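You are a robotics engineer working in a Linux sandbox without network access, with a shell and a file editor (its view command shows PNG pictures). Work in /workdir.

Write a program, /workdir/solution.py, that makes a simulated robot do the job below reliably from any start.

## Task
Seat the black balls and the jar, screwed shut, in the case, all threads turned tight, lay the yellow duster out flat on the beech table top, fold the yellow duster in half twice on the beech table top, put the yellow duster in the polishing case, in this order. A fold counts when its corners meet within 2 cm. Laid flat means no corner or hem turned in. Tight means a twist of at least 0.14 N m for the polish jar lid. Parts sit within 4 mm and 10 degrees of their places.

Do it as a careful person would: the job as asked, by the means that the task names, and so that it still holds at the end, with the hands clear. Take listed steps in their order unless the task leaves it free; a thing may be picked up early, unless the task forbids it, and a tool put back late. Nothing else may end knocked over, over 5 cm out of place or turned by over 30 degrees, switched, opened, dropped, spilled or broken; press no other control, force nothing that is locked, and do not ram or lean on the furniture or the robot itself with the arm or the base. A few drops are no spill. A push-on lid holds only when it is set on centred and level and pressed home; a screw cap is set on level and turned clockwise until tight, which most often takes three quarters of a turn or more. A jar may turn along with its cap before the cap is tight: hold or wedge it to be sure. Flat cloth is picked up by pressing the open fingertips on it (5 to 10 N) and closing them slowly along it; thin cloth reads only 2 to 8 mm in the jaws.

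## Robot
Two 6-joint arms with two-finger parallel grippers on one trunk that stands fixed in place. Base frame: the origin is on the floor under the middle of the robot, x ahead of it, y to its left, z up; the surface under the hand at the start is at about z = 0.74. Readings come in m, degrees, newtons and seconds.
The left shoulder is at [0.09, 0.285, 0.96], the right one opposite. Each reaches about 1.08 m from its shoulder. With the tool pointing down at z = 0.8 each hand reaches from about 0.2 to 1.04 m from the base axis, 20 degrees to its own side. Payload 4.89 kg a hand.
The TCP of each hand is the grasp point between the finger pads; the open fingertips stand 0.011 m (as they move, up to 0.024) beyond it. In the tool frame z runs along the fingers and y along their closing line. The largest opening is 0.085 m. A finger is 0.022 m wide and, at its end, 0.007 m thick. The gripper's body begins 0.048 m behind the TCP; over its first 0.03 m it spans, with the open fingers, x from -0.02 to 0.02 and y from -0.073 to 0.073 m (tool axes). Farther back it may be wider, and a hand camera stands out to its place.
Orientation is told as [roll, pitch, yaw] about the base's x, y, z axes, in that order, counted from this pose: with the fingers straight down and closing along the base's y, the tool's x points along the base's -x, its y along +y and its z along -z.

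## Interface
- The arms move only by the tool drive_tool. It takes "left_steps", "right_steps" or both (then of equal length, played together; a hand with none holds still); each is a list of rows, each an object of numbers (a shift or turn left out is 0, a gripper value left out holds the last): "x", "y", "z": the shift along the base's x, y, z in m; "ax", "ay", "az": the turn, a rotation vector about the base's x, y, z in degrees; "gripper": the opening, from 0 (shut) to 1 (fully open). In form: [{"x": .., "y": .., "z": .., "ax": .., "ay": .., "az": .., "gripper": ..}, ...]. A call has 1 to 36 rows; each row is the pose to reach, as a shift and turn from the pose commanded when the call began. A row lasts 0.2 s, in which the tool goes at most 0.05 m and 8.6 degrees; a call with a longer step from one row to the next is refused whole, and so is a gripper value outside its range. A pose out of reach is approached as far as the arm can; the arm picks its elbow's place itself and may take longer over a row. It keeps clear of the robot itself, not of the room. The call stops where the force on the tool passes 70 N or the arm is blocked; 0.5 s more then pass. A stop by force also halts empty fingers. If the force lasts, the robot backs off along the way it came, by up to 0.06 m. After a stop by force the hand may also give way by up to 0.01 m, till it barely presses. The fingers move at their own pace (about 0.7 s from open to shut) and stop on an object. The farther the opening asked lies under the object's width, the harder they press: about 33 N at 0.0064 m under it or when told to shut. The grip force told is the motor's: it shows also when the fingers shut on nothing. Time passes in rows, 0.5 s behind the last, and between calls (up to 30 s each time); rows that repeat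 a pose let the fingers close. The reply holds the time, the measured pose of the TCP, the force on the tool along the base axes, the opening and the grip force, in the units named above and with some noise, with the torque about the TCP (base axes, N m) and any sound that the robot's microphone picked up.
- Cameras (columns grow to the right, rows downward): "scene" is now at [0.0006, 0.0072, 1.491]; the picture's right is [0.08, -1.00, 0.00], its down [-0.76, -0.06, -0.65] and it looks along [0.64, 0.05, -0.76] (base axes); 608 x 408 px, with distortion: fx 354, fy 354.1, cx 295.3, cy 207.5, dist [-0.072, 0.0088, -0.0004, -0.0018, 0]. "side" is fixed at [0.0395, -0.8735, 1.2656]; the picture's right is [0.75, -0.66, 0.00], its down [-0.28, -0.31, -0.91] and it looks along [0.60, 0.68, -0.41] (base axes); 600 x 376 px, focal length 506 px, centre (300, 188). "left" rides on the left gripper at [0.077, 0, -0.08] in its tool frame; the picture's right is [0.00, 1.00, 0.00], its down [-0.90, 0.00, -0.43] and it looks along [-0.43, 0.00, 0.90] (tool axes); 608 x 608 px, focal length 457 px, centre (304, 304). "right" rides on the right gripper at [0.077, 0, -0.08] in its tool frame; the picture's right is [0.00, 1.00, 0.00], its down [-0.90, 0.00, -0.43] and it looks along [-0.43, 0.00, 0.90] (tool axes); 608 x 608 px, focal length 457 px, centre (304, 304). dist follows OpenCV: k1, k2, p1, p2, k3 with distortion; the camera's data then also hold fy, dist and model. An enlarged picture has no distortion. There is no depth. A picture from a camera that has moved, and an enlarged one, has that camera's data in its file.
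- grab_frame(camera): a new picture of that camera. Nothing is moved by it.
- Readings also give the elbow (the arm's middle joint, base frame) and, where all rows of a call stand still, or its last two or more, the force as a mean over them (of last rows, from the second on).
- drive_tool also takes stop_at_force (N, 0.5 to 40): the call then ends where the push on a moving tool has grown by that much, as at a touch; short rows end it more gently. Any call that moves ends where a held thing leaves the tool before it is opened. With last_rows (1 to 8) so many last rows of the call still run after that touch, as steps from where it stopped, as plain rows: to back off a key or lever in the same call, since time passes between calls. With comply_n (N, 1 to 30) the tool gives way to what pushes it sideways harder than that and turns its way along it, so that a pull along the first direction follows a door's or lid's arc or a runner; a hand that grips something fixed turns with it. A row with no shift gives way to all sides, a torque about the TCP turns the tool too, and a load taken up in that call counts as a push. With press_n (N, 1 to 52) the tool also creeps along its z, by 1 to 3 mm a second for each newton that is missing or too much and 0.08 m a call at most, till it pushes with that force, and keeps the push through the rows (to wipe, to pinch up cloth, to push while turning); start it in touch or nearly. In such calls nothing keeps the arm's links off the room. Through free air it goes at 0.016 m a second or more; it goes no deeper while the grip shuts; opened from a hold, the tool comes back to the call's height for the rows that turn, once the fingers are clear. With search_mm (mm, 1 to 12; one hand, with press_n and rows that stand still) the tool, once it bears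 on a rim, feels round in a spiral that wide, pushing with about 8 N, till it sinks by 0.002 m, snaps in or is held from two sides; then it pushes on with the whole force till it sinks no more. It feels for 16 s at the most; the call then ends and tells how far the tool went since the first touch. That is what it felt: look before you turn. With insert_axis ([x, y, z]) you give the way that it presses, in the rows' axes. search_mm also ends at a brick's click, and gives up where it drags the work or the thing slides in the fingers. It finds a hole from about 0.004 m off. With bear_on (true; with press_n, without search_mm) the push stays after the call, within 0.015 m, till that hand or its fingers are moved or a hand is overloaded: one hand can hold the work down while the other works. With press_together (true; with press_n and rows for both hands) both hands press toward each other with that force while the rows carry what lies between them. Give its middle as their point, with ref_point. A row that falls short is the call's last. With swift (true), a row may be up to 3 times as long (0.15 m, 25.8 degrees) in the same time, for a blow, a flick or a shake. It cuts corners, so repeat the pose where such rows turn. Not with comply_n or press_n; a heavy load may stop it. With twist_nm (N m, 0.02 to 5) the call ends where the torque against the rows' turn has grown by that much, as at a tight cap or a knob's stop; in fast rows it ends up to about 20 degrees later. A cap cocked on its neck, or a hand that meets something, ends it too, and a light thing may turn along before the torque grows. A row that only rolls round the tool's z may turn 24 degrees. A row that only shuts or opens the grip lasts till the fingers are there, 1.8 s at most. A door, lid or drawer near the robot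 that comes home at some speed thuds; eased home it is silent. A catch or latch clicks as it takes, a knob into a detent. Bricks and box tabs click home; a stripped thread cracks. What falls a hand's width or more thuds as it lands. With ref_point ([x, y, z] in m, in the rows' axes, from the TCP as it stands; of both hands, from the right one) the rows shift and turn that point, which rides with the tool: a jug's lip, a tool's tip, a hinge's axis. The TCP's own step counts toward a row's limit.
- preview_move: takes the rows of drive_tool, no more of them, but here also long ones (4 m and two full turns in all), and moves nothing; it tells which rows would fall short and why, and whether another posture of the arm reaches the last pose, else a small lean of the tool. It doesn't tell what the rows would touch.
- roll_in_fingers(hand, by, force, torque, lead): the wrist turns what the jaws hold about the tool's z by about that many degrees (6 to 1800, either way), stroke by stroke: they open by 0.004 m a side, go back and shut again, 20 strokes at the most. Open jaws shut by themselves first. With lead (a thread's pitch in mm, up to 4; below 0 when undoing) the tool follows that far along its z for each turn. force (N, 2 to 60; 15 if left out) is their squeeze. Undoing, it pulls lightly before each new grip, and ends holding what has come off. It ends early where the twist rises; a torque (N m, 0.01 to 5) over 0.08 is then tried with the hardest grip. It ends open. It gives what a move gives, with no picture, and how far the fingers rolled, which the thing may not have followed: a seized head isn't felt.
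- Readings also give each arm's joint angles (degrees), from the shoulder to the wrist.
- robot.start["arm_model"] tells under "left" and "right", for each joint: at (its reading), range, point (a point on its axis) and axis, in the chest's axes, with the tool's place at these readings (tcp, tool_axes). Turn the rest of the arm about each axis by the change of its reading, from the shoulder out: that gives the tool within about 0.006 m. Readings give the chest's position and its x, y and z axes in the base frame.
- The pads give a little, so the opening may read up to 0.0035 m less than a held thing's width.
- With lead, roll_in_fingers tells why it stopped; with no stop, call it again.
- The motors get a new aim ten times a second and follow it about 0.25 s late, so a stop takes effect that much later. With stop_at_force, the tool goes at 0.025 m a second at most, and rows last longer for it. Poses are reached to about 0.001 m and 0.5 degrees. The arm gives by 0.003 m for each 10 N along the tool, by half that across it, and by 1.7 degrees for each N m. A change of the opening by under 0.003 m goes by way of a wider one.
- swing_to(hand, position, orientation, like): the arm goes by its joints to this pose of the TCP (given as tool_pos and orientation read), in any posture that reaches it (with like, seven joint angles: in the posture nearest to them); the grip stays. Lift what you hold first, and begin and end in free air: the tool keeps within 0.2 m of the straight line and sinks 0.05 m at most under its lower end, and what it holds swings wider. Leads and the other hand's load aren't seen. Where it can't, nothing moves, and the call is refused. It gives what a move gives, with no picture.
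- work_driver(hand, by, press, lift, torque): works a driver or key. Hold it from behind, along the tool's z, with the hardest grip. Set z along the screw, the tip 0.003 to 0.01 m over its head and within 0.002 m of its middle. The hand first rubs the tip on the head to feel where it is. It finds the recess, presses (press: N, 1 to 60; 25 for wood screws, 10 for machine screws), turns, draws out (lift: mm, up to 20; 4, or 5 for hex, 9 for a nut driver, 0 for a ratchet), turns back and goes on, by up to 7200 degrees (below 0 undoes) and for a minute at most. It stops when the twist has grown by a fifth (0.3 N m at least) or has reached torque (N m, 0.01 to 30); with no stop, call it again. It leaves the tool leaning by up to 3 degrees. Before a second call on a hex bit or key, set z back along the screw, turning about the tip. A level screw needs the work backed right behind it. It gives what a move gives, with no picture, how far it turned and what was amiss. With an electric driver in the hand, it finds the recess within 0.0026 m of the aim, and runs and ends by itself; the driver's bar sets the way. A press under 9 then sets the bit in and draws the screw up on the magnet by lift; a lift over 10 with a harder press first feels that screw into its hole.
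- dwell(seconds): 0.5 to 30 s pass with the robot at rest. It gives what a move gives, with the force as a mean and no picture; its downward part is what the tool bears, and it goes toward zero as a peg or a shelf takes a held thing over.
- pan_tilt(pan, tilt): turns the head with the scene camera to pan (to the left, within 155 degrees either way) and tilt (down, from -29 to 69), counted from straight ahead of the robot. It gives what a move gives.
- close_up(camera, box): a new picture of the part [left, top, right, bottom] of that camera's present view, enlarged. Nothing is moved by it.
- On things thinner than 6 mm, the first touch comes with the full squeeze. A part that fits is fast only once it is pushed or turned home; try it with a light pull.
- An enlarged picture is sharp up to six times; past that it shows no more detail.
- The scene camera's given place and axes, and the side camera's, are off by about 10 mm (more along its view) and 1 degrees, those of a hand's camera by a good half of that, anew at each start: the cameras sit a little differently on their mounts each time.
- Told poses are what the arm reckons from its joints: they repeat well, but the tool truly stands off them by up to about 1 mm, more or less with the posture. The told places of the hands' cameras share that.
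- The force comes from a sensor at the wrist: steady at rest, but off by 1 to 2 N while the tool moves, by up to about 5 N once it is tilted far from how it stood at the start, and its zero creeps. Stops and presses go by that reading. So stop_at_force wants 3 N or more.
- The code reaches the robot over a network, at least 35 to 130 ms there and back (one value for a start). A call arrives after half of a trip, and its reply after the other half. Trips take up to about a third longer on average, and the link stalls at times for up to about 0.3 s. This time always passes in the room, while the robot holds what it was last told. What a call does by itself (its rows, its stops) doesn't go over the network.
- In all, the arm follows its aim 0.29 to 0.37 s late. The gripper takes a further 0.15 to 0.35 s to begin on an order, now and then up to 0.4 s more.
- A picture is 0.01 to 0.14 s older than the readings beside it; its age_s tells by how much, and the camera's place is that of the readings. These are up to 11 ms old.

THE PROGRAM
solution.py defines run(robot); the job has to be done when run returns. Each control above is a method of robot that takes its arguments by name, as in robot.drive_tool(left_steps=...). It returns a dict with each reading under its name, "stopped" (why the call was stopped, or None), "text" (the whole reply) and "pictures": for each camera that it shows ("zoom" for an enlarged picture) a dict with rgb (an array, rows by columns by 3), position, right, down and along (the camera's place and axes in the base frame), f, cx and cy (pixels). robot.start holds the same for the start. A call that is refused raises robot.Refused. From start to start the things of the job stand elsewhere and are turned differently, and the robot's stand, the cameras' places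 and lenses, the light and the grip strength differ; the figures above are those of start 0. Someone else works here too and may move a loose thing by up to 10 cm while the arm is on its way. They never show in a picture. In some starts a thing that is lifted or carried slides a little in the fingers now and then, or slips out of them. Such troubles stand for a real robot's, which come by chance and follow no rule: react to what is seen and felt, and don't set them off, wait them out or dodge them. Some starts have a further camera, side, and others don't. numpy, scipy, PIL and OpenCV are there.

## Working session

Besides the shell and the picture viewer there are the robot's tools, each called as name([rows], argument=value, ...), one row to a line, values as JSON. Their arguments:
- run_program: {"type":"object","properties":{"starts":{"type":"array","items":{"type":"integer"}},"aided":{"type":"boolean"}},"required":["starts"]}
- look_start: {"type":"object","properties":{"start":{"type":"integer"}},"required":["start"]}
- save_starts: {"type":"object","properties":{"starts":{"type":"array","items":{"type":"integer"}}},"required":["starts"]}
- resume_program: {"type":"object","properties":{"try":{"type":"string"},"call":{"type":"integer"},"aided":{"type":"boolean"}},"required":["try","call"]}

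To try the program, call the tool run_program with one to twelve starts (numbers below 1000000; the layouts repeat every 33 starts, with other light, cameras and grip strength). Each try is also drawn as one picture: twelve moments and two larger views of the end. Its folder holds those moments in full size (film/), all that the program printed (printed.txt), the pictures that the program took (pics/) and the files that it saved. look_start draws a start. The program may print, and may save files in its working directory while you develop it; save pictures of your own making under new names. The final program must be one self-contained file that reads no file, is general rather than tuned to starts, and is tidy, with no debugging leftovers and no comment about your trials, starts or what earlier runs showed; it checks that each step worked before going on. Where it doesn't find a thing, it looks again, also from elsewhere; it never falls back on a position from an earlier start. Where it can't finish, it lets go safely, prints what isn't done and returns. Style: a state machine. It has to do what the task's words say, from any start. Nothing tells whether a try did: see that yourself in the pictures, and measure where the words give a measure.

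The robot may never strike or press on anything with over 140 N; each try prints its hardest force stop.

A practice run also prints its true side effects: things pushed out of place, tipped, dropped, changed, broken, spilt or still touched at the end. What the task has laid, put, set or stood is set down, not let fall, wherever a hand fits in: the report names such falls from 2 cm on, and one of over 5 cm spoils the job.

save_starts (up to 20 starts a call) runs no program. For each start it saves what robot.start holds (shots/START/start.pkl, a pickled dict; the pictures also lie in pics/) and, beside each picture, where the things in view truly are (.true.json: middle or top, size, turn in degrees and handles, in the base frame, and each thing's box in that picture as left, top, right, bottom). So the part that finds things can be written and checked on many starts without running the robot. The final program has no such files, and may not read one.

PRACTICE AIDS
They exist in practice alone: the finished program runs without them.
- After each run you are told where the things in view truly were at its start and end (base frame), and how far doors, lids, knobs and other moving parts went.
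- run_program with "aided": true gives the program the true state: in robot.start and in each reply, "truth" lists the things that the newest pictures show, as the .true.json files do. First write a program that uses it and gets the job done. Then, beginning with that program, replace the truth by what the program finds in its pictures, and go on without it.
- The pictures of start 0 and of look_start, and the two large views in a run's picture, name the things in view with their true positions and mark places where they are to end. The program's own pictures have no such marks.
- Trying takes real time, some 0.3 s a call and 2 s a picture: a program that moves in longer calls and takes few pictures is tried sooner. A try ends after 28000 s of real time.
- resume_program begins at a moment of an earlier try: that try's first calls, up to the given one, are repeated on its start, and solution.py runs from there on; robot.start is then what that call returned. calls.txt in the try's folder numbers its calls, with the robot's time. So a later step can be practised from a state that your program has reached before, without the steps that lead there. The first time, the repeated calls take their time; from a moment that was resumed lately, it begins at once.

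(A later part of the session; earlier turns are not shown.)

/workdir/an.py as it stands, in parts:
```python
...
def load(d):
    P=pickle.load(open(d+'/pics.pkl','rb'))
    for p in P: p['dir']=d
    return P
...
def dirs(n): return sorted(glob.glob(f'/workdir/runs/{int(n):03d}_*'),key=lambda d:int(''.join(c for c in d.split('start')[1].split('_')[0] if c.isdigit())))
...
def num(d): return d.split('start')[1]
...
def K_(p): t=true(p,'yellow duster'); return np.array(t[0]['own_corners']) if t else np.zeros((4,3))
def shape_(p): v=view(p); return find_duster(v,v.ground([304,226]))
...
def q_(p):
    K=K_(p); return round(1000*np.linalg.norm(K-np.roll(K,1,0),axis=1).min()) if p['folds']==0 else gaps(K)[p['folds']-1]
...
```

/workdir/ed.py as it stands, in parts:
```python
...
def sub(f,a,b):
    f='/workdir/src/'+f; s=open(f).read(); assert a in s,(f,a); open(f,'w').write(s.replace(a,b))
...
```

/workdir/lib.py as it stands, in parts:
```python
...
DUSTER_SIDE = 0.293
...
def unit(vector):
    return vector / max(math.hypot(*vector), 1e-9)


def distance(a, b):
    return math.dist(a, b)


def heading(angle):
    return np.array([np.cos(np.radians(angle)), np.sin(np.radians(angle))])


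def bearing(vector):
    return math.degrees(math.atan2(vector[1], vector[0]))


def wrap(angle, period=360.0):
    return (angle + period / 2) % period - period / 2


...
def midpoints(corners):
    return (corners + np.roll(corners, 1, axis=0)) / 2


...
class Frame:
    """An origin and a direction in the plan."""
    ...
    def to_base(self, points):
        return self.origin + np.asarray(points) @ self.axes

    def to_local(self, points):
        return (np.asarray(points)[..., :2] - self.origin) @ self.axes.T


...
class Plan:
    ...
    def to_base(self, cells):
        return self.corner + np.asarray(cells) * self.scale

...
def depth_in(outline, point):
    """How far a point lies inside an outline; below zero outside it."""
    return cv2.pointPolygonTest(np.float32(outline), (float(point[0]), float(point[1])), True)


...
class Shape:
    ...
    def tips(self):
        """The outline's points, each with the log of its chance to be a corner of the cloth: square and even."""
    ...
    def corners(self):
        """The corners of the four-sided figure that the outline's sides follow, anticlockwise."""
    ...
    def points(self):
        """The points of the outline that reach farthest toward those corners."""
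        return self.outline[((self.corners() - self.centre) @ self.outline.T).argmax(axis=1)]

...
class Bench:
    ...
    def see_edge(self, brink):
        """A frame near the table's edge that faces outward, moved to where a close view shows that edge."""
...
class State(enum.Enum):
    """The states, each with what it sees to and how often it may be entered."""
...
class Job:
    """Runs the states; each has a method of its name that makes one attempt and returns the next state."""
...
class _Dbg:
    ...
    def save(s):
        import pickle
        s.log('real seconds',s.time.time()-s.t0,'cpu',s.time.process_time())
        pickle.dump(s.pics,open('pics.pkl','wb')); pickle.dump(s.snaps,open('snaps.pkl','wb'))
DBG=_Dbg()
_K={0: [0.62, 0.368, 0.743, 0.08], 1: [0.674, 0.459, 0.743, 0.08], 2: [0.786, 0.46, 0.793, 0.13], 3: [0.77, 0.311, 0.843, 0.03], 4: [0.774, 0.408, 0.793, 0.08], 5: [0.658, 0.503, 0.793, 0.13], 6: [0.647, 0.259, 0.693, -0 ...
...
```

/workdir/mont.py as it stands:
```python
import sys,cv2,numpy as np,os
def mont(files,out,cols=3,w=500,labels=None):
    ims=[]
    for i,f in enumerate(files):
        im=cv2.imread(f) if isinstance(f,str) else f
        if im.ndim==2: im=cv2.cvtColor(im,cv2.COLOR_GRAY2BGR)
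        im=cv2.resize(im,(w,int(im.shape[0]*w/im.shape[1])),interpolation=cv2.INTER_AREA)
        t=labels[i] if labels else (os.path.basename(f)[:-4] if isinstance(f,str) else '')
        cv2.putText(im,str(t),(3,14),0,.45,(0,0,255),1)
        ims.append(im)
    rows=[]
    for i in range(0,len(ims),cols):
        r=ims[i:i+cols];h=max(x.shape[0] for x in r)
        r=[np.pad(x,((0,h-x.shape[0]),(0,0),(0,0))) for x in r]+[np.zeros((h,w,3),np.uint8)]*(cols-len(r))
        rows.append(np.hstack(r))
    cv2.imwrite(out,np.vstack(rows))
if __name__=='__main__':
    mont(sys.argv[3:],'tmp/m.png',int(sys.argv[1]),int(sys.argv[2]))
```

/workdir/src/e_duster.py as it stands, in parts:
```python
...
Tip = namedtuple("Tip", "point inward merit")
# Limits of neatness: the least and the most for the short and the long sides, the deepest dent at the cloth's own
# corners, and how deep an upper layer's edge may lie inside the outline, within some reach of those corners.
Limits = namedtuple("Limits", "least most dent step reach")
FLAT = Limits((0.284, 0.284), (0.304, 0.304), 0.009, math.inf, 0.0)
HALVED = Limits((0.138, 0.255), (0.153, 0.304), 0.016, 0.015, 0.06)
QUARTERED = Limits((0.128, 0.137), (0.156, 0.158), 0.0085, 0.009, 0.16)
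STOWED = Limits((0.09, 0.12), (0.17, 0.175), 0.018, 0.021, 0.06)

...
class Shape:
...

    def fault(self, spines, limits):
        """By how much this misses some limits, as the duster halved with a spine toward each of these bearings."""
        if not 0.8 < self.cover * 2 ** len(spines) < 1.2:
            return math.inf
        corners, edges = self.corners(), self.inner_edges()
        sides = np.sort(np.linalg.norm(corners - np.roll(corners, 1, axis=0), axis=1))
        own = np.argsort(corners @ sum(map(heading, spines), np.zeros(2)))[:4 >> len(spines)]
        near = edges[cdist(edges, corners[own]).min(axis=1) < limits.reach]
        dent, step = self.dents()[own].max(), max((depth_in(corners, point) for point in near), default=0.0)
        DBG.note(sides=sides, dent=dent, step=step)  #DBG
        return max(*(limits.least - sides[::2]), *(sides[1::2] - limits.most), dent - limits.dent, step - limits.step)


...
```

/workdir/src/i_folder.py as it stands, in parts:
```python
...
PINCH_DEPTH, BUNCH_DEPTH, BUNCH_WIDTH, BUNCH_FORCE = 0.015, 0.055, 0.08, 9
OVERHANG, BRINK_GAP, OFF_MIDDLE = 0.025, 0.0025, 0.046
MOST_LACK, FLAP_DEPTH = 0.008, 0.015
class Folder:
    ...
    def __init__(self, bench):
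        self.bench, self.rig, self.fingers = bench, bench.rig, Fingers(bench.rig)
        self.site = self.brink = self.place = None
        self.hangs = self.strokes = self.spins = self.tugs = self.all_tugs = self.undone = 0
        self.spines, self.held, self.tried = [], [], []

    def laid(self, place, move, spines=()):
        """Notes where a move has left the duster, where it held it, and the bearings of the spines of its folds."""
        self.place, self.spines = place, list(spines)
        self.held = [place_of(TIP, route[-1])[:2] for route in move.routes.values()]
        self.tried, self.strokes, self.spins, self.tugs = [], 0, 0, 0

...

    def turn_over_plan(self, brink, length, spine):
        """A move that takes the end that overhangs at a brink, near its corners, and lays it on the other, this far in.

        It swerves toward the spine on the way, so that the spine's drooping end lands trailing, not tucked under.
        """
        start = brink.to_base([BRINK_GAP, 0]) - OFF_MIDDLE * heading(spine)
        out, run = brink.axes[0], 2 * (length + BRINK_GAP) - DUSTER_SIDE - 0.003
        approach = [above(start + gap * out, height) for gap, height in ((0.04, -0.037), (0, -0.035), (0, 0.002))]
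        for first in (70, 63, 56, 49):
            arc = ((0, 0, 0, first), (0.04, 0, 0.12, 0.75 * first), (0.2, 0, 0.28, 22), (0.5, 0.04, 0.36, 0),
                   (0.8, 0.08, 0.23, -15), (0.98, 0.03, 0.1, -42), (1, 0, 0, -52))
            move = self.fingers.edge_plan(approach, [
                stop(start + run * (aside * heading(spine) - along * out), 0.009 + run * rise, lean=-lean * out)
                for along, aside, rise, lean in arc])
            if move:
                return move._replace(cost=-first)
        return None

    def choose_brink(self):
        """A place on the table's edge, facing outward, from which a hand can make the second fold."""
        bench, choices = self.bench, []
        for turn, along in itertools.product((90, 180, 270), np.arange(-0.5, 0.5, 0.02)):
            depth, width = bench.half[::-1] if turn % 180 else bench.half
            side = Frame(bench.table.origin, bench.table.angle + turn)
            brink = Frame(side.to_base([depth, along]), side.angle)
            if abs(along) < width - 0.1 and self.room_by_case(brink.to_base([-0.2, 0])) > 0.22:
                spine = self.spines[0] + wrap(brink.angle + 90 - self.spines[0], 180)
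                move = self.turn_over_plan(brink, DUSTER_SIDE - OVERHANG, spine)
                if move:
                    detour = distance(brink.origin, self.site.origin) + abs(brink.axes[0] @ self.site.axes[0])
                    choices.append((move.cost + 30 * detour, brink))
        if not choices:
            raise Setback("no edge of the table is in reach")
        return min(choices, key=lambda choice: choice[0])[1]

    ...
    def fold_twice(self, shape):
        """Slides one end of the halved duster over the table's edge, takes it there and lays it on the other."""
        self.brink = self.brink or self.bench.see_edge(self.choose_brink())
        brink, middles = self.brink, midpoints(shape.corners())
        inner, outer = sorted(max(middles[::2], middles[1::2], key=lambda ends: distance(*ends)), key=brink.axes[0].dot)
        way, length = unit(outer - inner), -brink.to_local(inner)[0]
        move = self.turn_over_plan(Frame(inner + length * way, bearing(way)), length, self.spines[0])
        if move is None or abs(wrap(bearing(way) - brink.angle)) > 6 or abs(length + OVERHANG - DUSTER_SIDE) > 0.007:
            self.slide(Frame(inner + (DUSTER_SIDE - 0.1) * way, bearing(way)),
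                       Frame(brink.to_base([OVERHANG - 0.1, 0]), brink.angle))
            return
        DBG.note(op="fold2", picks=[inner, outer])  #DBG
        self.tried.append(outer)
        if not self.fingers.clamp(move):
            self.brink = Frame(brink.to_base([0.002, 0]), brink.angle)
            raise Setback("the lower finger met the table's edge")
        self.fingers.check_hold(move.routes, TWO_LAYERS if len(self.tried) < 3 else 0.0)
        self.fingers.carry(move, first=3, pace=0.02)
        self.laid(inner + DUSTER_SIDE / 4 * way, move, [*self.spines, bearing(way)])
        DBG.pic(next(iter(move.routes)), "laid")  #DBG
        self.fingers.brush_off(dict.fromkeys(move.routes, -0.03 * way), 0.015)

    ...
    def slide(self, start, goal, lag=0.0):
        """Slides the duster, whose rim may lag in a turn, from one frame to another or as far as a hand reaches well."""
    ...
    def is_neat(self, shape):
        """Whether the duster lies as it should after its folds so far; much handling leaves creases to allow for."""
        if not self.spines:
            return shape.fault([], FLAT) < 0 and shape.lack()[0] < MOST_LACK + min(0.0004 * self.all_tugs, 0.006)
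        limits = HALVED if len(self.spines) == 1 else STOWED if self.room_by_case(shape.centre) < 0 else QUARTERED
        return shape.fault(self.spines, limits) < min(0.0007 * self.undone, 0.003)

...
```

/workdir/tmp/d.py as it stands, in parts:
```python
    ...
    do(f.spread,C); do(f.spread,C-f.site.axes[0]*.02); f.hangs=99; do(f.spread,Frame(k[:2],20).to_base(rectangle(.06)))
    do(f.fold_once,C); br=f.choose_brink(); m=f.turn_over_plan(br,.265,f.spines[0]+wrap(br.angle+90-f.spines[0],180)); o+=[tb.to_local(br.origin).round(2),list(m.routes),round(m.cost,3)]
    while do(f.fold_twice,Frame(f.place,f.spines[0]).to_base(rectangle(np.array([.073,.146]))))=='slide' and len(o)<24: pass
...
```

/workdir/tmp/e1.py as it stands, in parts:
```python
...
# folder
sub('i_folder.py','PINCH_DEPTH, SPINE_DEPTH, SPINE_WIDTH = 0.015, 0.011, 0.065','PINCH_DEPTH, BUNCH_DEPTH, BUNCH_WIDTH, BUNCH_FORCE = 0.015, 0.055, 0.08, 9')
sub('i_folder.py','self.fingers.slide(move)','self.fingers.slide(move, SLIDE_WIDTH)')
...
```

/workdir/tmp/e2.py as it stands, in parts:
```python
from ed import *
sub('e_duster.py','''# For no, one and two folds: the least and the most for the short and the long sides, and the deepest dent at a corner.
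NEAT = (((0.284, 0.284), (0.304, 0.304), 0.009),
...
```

View /workdir/tmp/m2.png

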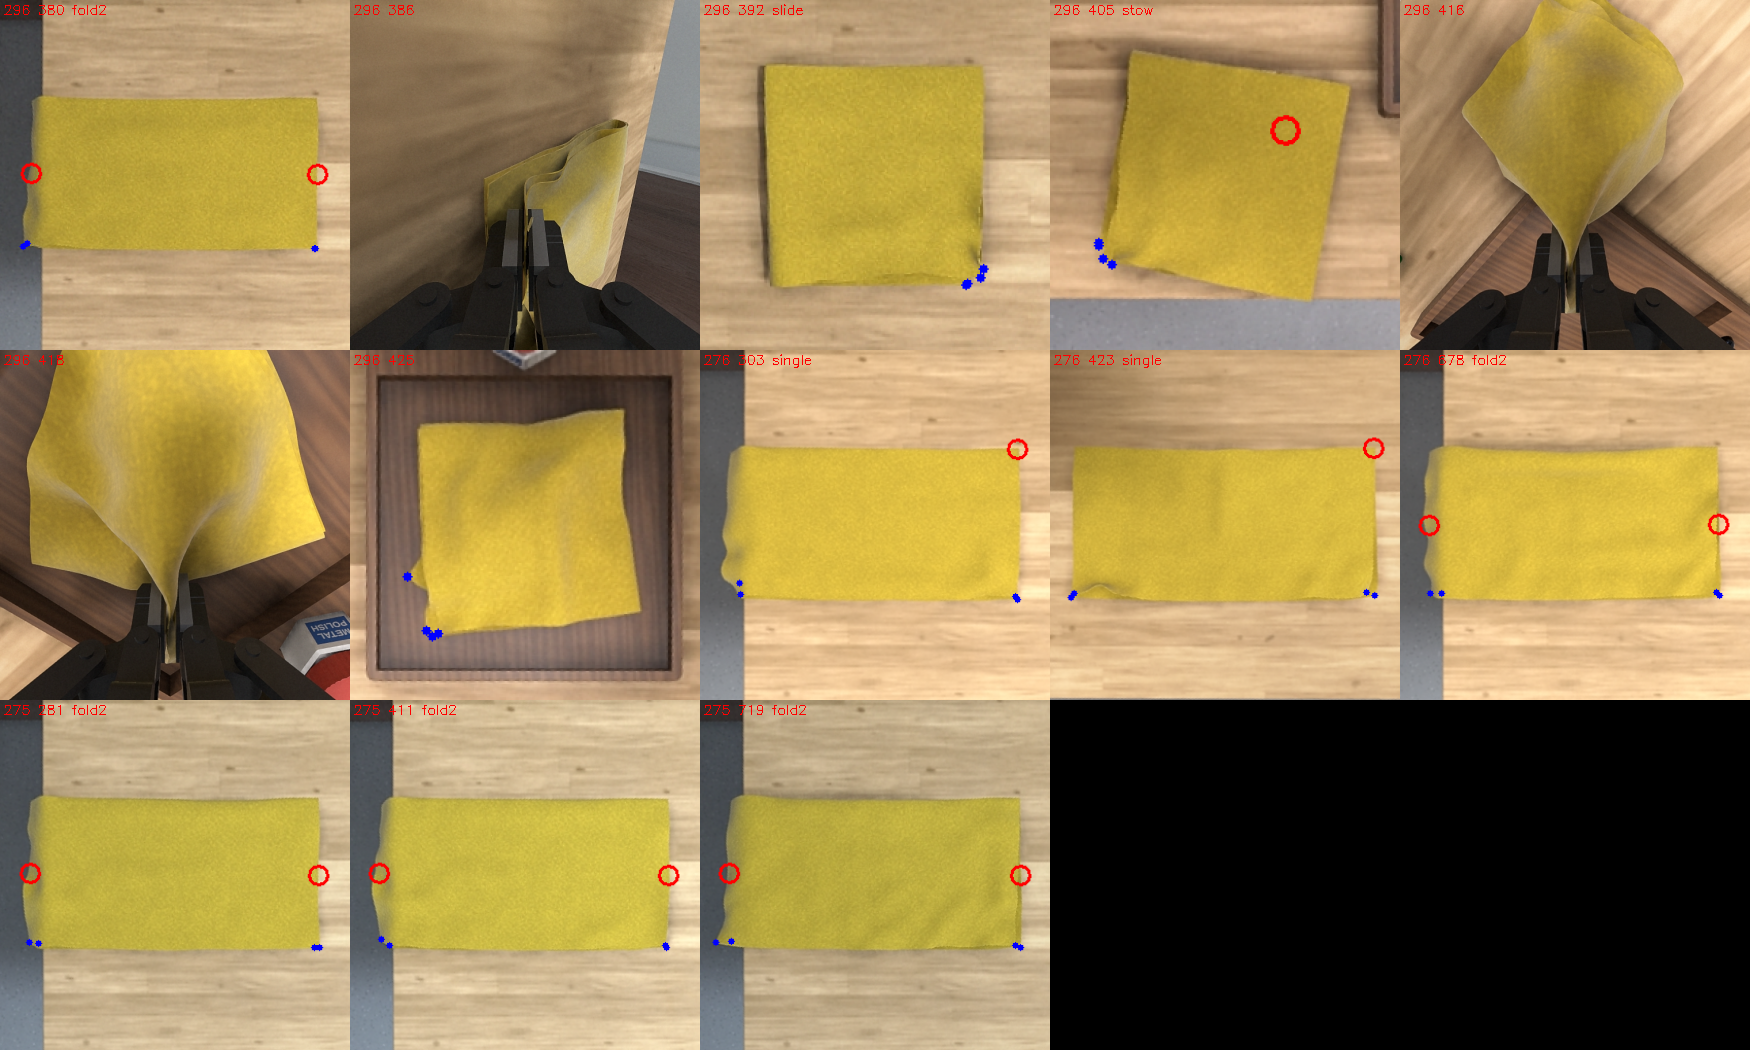

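```bash
cd /workdir && cat > tmp/i8.py <<'E'
from an import *
import lib
R=[]
for n in map(int,os.environ.get('N','58 67 68').split()):
  for d in dirs(n):
    L=int(num(d))%33; k=lib._K[L]; T=Frame(k[2:],-45*(L==10)); SS=pickle.load(open(d+'/snaps.pkl','rb'))
    A=[p for p in load(d) if p['tag']=='duster']
    for i,p in enumerate(A[:-1]):
        q=A[i+1]
        if p.get('op')=='fold2' and q['folds']==2:
            j=max(k for k in range(i) if A[k].get('op')=='fold1')+1; b=A[j]; sp=heading(SS[b['n']]['spines'][0])
            inner,outer=p['picks']; way=unit(outer-inner); S=SS[q['n']]['spines']; ax=np.array([heading(a) for a in S])
            wb=heading(SS[b['n']]['spines'][0]+wrap(S[1]-S[0])); sb=shape_(b); C=sb.corners(); M=midpoints(C); a_,b_=sorted(max(M[::2],M[1::2],key=lambda e:distance(*e)),key=wb.dot); wb=unit(b_-a_)
            F=Frame(a_,bearing(wb)); loc=F.to_local(sb.outline); side=-(sb.outline-a_)@unit(sp-wb*(sp@wb))
            reach=loc[(side>.03),0].max(); own=np.ptp(loc[(side>.03),0])
            w0=heading(T.angle+90*round((bearing(way)-T.angle)/90)); edge=.292 if L==10 else .6
            K0=K_(p); K1=K_(q); al=(K0[:,:2]-T.origin)@w0-edge; o=np.argsort(al); lo,hi=o[:2],o[2:]
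            off=(K1[hi,:2].mean(0)-K1[lo,:2].mean(0))@ax.T*1000; ln=edge-(inner-T.origin)@w0
            R.append((reach-ln,distance(a_,b_)-ln,K0[hi,2].min()-.74,K0[hi,2].max()-.74,off[0]/1e3,off[1]/1e3,q_(q)/1e3,reach,own,distance(a_,b_),q.get('step',0),p['widths'][0][0]*10,int(num(d))/1e3))
R=np.array(sorted(R))*1000; np.set_printoptions(linewidth=200,suppress=True)
print('over_own over_mid zmin zmax off1 off2 gap reach own mid step width'); print(np.round(R).astype(int)); print(np.round(np.corrcoef(R[:,:10].T),2))
E
python3 - < tmp/i8.py
```

```text
over_own over_mid zmin zmax off1 off2 gap reach own mid step width
[[ 23  21 -16  -7   3  -2   9 298 298 295  36  23 200]
 [ 23  21  -9  -7   0  -2   6 296 297 295   0  20 211]
 [ 23  22  -5  -1   5   4   9 294 294 292   0  23 234]
 [ 24  23  -7  -7   2   6  12 296 299 296   2  20 217]
 [ 24  23 -20 -15  13  -2  18 295 296 295  10  23 220]
 [ 24  23  -9  -5   0   4   8 297 300 296   0  19 205]
 [ 24  23 -14 -11   2   0   9 295 297 294   0  19 291]
 [ 24  24  -9   0   0   2  10 296 297 295   0  19 202]
 [ 25  24 -13  -3   2  -1   8 295 295 295   0  20 294]
 [ 25  21 -14  -4   5   0   8 299 300 296   4  20 214]
 [ 25  24 -15  -6   2   1   6 297 298 297  18  20 200]
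 [ 25  23 -18  -9   1   5   9 295 298 294   4  23 257]
 [ 25  24  -9   0   3   3   8 297 298 297  22  23 198]
 [ 26  25 -16 -11   5  11  18 293 295 292  10  20 254]
 [ 26  25 -19 -13   9   0  13 296 295 296   0  21 260]
 [ 26  25 -16 -15   3  -3  11 296 299 296   0  20 239]
 [ 26  26 -18  -9   8   2  16 296 295 295  25 104 226]
 [ 26  26 -23 -18  11  -1  17 297 298 297   0  92 270]
 [ 26  21 -20  -7   7   1  11 299 301 293  29  23 220]
 [ 26  24 -20 -10   7   0  12 296 296 294   7  24 236]
 [ 26  25 -16  -9   5  -1   7 296 297 295  69  19 241]
 [ 27  26 -13  -9   0   0   7 296 297 295   0  19 279]
 [ 27  23 -11  -3  -1  -3  10 298 300 295   0  21 281]
 [ 27  26 -21 -15   8 -10  17 296 297 296   7  25 296]
 [ 27  24 -16   8   1   3   8 298 299 295   0  20 245]
 [ 27  24 -22 -10   7   2  11 297 298 294   7  21 251]
 [ 27  25 -14  -2   4  -2  16 298 299 295   8  22 275]
 [ 28  27 -11 -11   0   7  12 295 297 294   6  20 285]
 [ 28  26 -25  -4   9   3  15 298 299 296  53  25 239]
 [ 28  25 -20 -14   4   0   7 296 297 293   0  19 282]
 [ 28  28 -26  -8   8   6  29 297 297 297  21  23 223]
 [ 28  28 -26 -17   7  -3  21 297 297 297  21  25 275]
 [ 28  25  -7  -5  10   1  13 298 300 295   7  20 226]
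 [ 29  28 -23 -14   8   4  16 297 299 297  55  96 273]
 [ 29  26 -22  11  13   4  28 299 298 296  39  29 229]
 [ 29  28 -16 -15   2   0   7 299 300 297   0  19 273]
 [ 29  27 -17 -15   4  -4  10 299 299 297   6  21 208]
 [ 30  27 -19 -19   9   6  28 299 301 297  20  19 276]
 [ 30  28 -25 -14   7  -7  17 299 301 297  15  29 275]
 [ 30  27 -25  -5  -2   4  19 302 306 299  70  21 232]
 [ 32  32 -28  -8  -6   1  23 300 303 299  69  24 288]]
[[ 1.    0.86 -0.63 -0.18  0.06 -0.05  0.56  0.62  0.57  0.55]
 [ 0.86  1.   -0.61 -0.34  0.02 -0.01  0.6   0.32  0.3   0.65]
 [-0.63 -0.61  1.    0.34 -0.34  0.17 -0.62 -0.39 -0.27 -0.45]
 [-0.18 -0.34  0.34  1.   -0.22  0.29 -0.12  0.11  0.04 -0.14]
 [ 0.06  0.02 -0.34 -0.22  1.   -0.13  0.45 -0.03 -0.26 -0.1 ]
 [-0.05 -0.01  0.17  0.29 -0.13  1.    0.16 -0.22 -0.05 -0.19]
 [ 0.56  0.6  -0.62 -0.12  0.45  0.16  1.    0.27  0.21  0.4 ]
 [ 0.62  0.32 -0.39  0.11 -0.03 -0.22  0.27  1.    0.88  0.73]
 [ 0.57  0.3  -0.27  0.04 -0.26 -0.05  0.21  0.88  1.    0.63]
 [ 0.55  0.65 -0.45 -0.14 -0.1  -0.19  0.4   0.73  0.63  1.  ]]
```

```bash
cd /workdir && cat > tmp/i9.py <<'E'
from an import *
for n in map(int,os.environ.get('N','58 67 68').split()):
  for d in dirs(n):
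    A=[p for p in load(d) if p['tag']=='duster']; SS=pickle.load(open(d+'/snaps.pkl','rb'))
    for i,p in enumerate(A):
        if p['folds']==2 and 'sides' in p and p.get('op') in(None,'stow'):
            s=shape_(p); C=s.corners(); j=np.argmin(C@sum(map(heading,SS[p['n']]['spines']))); o=s.points()[j]
            back, ahead = (np.roll(s.outline, shift, axis=0) - s.outline for shift in (12, -12)); bend = np.linalg.norm(back + ahead, axis=1)
            T=[(round(distance(t.point,o)*1000),round(bend[cdist([t.point],s.outline).argmin()]*1000,1),round(t.merit,2)) for t in s.tips() if .01<distance(t.point,o)<.1]
            near=s.outline[cdist([o],s.outline)[0]<.09]
            print(num(d),p.get('op'),q_(p),'out',round(-1000*min(depth_in(C,x) for x in near),1),*[tuple(map(float,t)) for t in T])
E
python3 - < tmp/i9.py
```

```text
202 stow 9 out 1.0
202 None 12 out 2.0
205 stow 7 out 0.7
205 None 11 out 0.8
208 stow 9 out 0.5
211 stow 6 out 1.1
211 None 5 out 1.5
214 stow 8 out 1.0
214 None 11 out 2.7 (35.0, 6.3, -2.6600000858306885)
217 stow 13 out 1.4
217 None 11 out 1.1
220 stow 18 out 2.0
220 None 9 out 3.0
226 stow 13 out 1.2
226 None 19 out 1.5 (20.0, 7.8, -2.940000057220459)
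232 stow 20 out 1.0
232 None 16 out 4.9 (18.0, 12.3, -1.6799999475479126)
234 stow 9 out 1.6
234 None 10 out 1.2
236 stow 12 out 0.8
236 None 9 out 1.4
239 stow 11 out 0.9
239 None 18 out 4.5 (67.0, 7.0, -2.4200000762939453)
241 stow 7 out 1.0
241 None 9 out 2.2
245 stow 8 out 0.9
245 None 10 out 1.1
251 stow 11 out 0.9
251 None 16 out 1.5
254 stow 18 out 0.6
254 None 21 out 1.6
257 stow 9 out 1.7
257 None 10 out 2.8
260 stow 13 out 1.5
260 None 9 out 2.0
270 stow 16 out 2.0
270 None 20 out 1.8
273 stow 8 out 1.4
273 None 12 out 1.0
275 stow 16 out 1.4
275 None 18 out 1.8
279 stow 6 out 0.9
279 None 17 out 2.8
281 stow 9 out 0.8
281 None 11 out 1.3
282 stow 7 out 0.7
282 None 8 out 1.6
285 stow 12 out 1.0
285 None 10 out 0.9
288 stow 17 out 1.0
288 None 10 out 1.0
291 stow 8 out 1.3
291 None 11 out 0.9
294 stow 8 out 0.7
294 None 10 out 1.0
296 stow 18 out 0.7
296 None 43 out 7.9 (40.0, 14.9, -1.1399999856948853)
```

```bash
cd /workdir && cat > tmp/e.py <<'E'
from ed import *
sub('i_folder.py','OFF_MIDDLE = 0.025, 0.0025','OFF_MIDDLE = 0.02, 0.0025')
sub('i_folder.py','''    def turn_over_plan(self, brink, length, spine):
        """A move that takes the end that overhangs at a brink, near its corners, and lays it on the other, this far in.
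''','''    def turn_over_plan(self, brink, overhang, spine):
        """A move that takes the end that overhangs at a brink, near its corners, and lays it on the other end.
''')
sub('i_folder.py','2 * (length + BRINK_GAP) - DUSTER_SIDE - 0.003','self.length + 0.002 - 2 * (overhang - BRINK_GAP)')
sub('i_folder.py','self.turn_over_plan(brink, DUSTER_SIDE - OVERHANG, spine)','self.turn_over_plan(brink, OVERHANG, spine)')
t=open('src/i_folder.py').read()
a=t.index('        self.brink = self.brink or'); b=t.index('        DBG.note(op="fold2"')
t=t[:a]+'''        middles = midpoints(shape.corners())
        ends = max(middles[::2], middles[1::2], key=lambda pair: distance(*pair))
        self.length = max(self.length, distance(*ends))
        brink = self.brink = self.brink or self.bench.see_edge(self.choose_brink())
        inner, outer = sorted(ends, key=brink.axes[0].dot)
        way, overhang = unit(outer - inner), brink.to_local(inner)[0] + self.length
        end = Frame(inner + self.length * way, bearing(way))
        move = self.turn_over_plan(Frame(end.to_base([-overhang, 0]), end.angle), overhang, self.spines[0])
        if move is None or abs(wrap(end.angle - brink.angle)) > 6 or abs(overhang - OVERHANG) > 0.004:
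            self.slide(Frame(end.to_base([-0.1, 0]), end.angle), Frame(brink.to_base([OVERHANG - 0.1, 0]), brink.angle))
            return
'''+t[b:]
open('src/i_folder.py','w').write(t)
sub('i_folder.py','[*self.spines, bearing(way)])','[*self.spines, end.angle])')
sub('i_folder.py','self.place, self.spines = place, list(spines)','self.place, self.spines, self.length = place, list(spines), 0.0')
sub('i_folder.py','self.site = self.brink = self.place = None','self.site = self.brink = self.place = self.length = None')
sub('i_folder.py','< min(0.0007 * self.undone, 0.003)','< 0.0003 * self.undone ** 2')
sub('e_duster.py','''    def fault(self, spines, limits):''','''    def scatter(self, corner):
        """How far apart the likely corners of the cloth lie that stand out near a corner of the outline."""
        points = [tip.point for tip in self.tips() if tip.merit > -2 and distance(tip.point, corner) < 0.085]
        return max((distance(*pair) for pair in itertools.combinations(points, 2)), default=0.0)

    def fault(self, spines, limits):''')
sub('e_duster.py','''        DBG.note(sides=sides, dent=dent, step=step)  #DBG
        return max(*(limits.least - sides[::2]), *(sides[1::2] - limits.most), dent - limits.dent, step - limits.step)''','''        scatter = max(map(self.scatter, corners[own]))
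        DBG.note(sides=sides, dent=dent, step=step, scatter=scatter)  #DBG
        return max(*(limits.least - sides[::2]), *(sides[1::2] - limits.most),
                   dent - limits.dent, scatter - limits.scatter, step - limits.step)''')
sub('e_duster.py','''# Limits of neatness: the least and the most for the short and the long sides, the deepest dent at the cloth's own
# corners, and how deep an upper layer's edge may lie inside the outline, within some reach of those corners.
Limits = namedtuple("Limits", "least most dent step reach")''','''# Limits of neatness: the least and the most for the short and the long sides; the dent and the scatter at the cloth's
# own corners; and how deep an upper layer's edge may lie inside the outline, within some reach of those corners.
Limits = namedtuple("Limits", "least most dent scatter step reach")''')
sub('e_duster.py','0.009, math.inf, 0.0)','0.009, math.inf, math.inf, 0.0)')
sub('e_duster.py','0.016, 0.015, 0.06)','0.016, math.inf, 0.015, 0.06)')
sub('e_duster.py','0.0085, 0.009, 0.16)','0.0085, 0.02, 0.009, 0.16)')
sub('e_duster.py','0.018, 0.021, 0.06)','0.018, 0.02, 0.02, 0.06)')
E
python3 - < tmp/e.py && cat > exp/redo.py <<'E'
def run(robot):
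    job=Job(robot); DBG.rig=job.rig; DBG.on=True; once=[]
    def hook(j,s):
        if j.rig.readings['time']>1450 and s is State.SPREAD: raise SystemExit
    DBG.hook=hook; insp=job.inspect
    def inspect(a):
        s=insp(a)
        if s is State.CHECK and not once and job.rig.readings['time']<760: once.append(1); print('REDO'); return State.SPREAD
        return s
    job.inspect=inspect
    try: job.run()
    except SystemExit: print('CUT')
    finally: DBG.save()
E
python3 build.py dbg exp/redo.py; sed -i 's/br=f.choose_brink(); m=f.turn_over_plan(br,.265,/f.length=.295; br=f.choose_brink(); m=f.turn_over_plan(br,.02,/' tmp/d.py; python3 - < tmp/d.py | cut -c100-; cat > tmp/i10.py <<'E'
from an import *
import time
for n in (67,68):
  for d in dirs(n):
    A=[p for p in load(d) if p['tag']=='duster']; SS=pickle.load(open(d+'/snaps.pkl','rb'))
    p=A[-1]
    if p['folds']==2: s=shape_(p); t=time.time(); print(num(d),q_(p),round(s.fault(SS[p['n']]['spines'],STOWED)*1000,1),round(time.time()-t,2),end=' | ')
p=[p for p in A if p.get('op')=='fold1'][0]; s=shape_(p); t=time.time(); print(s.fault([],FLAT),time.time()-t)
E
python3 - < tmp/i10.py; grep -n "single\|setback\|widths" runs/068_start276/log.txt | tail -12 | cut -c1-200
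```

```text
(2s) N-(0s) pair:0.2 pair:1.4 single:0.1 fold1:0.4 [-0.1  0.6] ['left'] -70 slide:0.0 fold2:0.0 slide:0.0 stow:0.0
r:3.1 slide:0.0 single:0.7 fold1:2.2 [-0.18  0.6 ] ['left'] -63 slide:0.0 fold2:0.0 slide:0.0 stow:0.0
le:1.7 fold1:3.1 [-0.29  0.2 ] ['right'] -63 slide:0.0 fold2:0.0 slide:0.0 stow:0.0
)](1s) N-(0s) pair:0.1 pair:0.8 single:0.1 fold1:0.3 [-0.1  0.6] ['left'] -70 slide:0.0 fold2:0.0 slide:0.0 stow:0.0
0.2 pair:1.3 single:0.1 fold1:0.6 [-0.1  0.6] ['left'] -70 slide:0.0 fold2:0.0 slide:0.0 stow:0.0
0,0)](1s) N-(0s) pair:0.2 slide:0.0 single:0.4 fold1:1.4 [-0.1  0.6] ['left'] -70 slide:0.0 fold2:0.0 slide:0.0 stow:0.0
:1.3 slide:0.0 single:0.2 fold1:1.6 [-0.16  0.6 ] ['left'] -70 slide:0.0 fold2:0.0 slide:0.0 stow:0.0
(1s) N-(0s) pair:0.1 pair:1.2 single:0.0 fold1:0.3 [-0.1  0.6] ['left'] -70 slide:0.0 fold2:0.0 slide:0.0 stow:0.0
(2s) N-(0s) pair:0.2 slide:0.0 single:0.0 fold1:0.8 [-0.1  0.6] ['left'] -70 slide:0.0 fold2:0.0 slide:0.0 stow:0.0
232 16 -0.3 0.45 | 234 10 -11.7 0.26 | 236 9 -13.3 0.28 | 239 18 -5.1 0.29 | 241 9 -11.9 0.26 | 245 10 -10.4 0.21 | 251 16 -5.1 0.25 | 254 21 -12.0 0.25 | 257 10 -11.7 0.3 | 260 9 -9.2 0.25 | 270 20 -7.6 0.26 | 273 12 -12.6 0.3 | 275 18 -10.0 0.25 | 279 17 -8.8 0.28 | 281 11 -8.7 0.29 | 282 8 -12.2 0.24 | 285 10 -14.0 0.25 | 288 10 -12.5 0.25 | 291 11 -11.2 0.24 | 294 10 -11.4 0.3 | 296 43 19.4 0.29 | -0.003702798746053726 0.3489692211151123
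927:#654 t1519.2 NOTE widths 0.0019 0.0019
929:#655 t1522.1 NOTE widths 0.0019 0.0019
969:#682 t1583.6 NOTE widths 0.0019
984:#690 t1598.1 NOTE op single picks [[0.7687, 0.3624]] cost 0.7333
991:#696 t1612.7 NOTE widths 0.0007
992:#696 t1612.7 NOTE setback the fingers have no hold of the duster
1003:#702 t1620.8 NOTE op single picks [[0.6104, 0.508]] cost 0.0566
1010:#708 t1634.8 NOTE widths 0.0007
1011:#708 t1634.8 NOTE setback the fingers have no hold of the duster
1022:#714 t1642.8 NOTE op single picks [[0.7708, 0.4969]] cost 0.0625
1029:#720 t1657.0 NOTE widths 0.0019
1032:#722 t1668.4 NOTE widths 0.0019
```

```bash
cd /workdir && cp -r src old/src_0710
```

```text
(no output)
```

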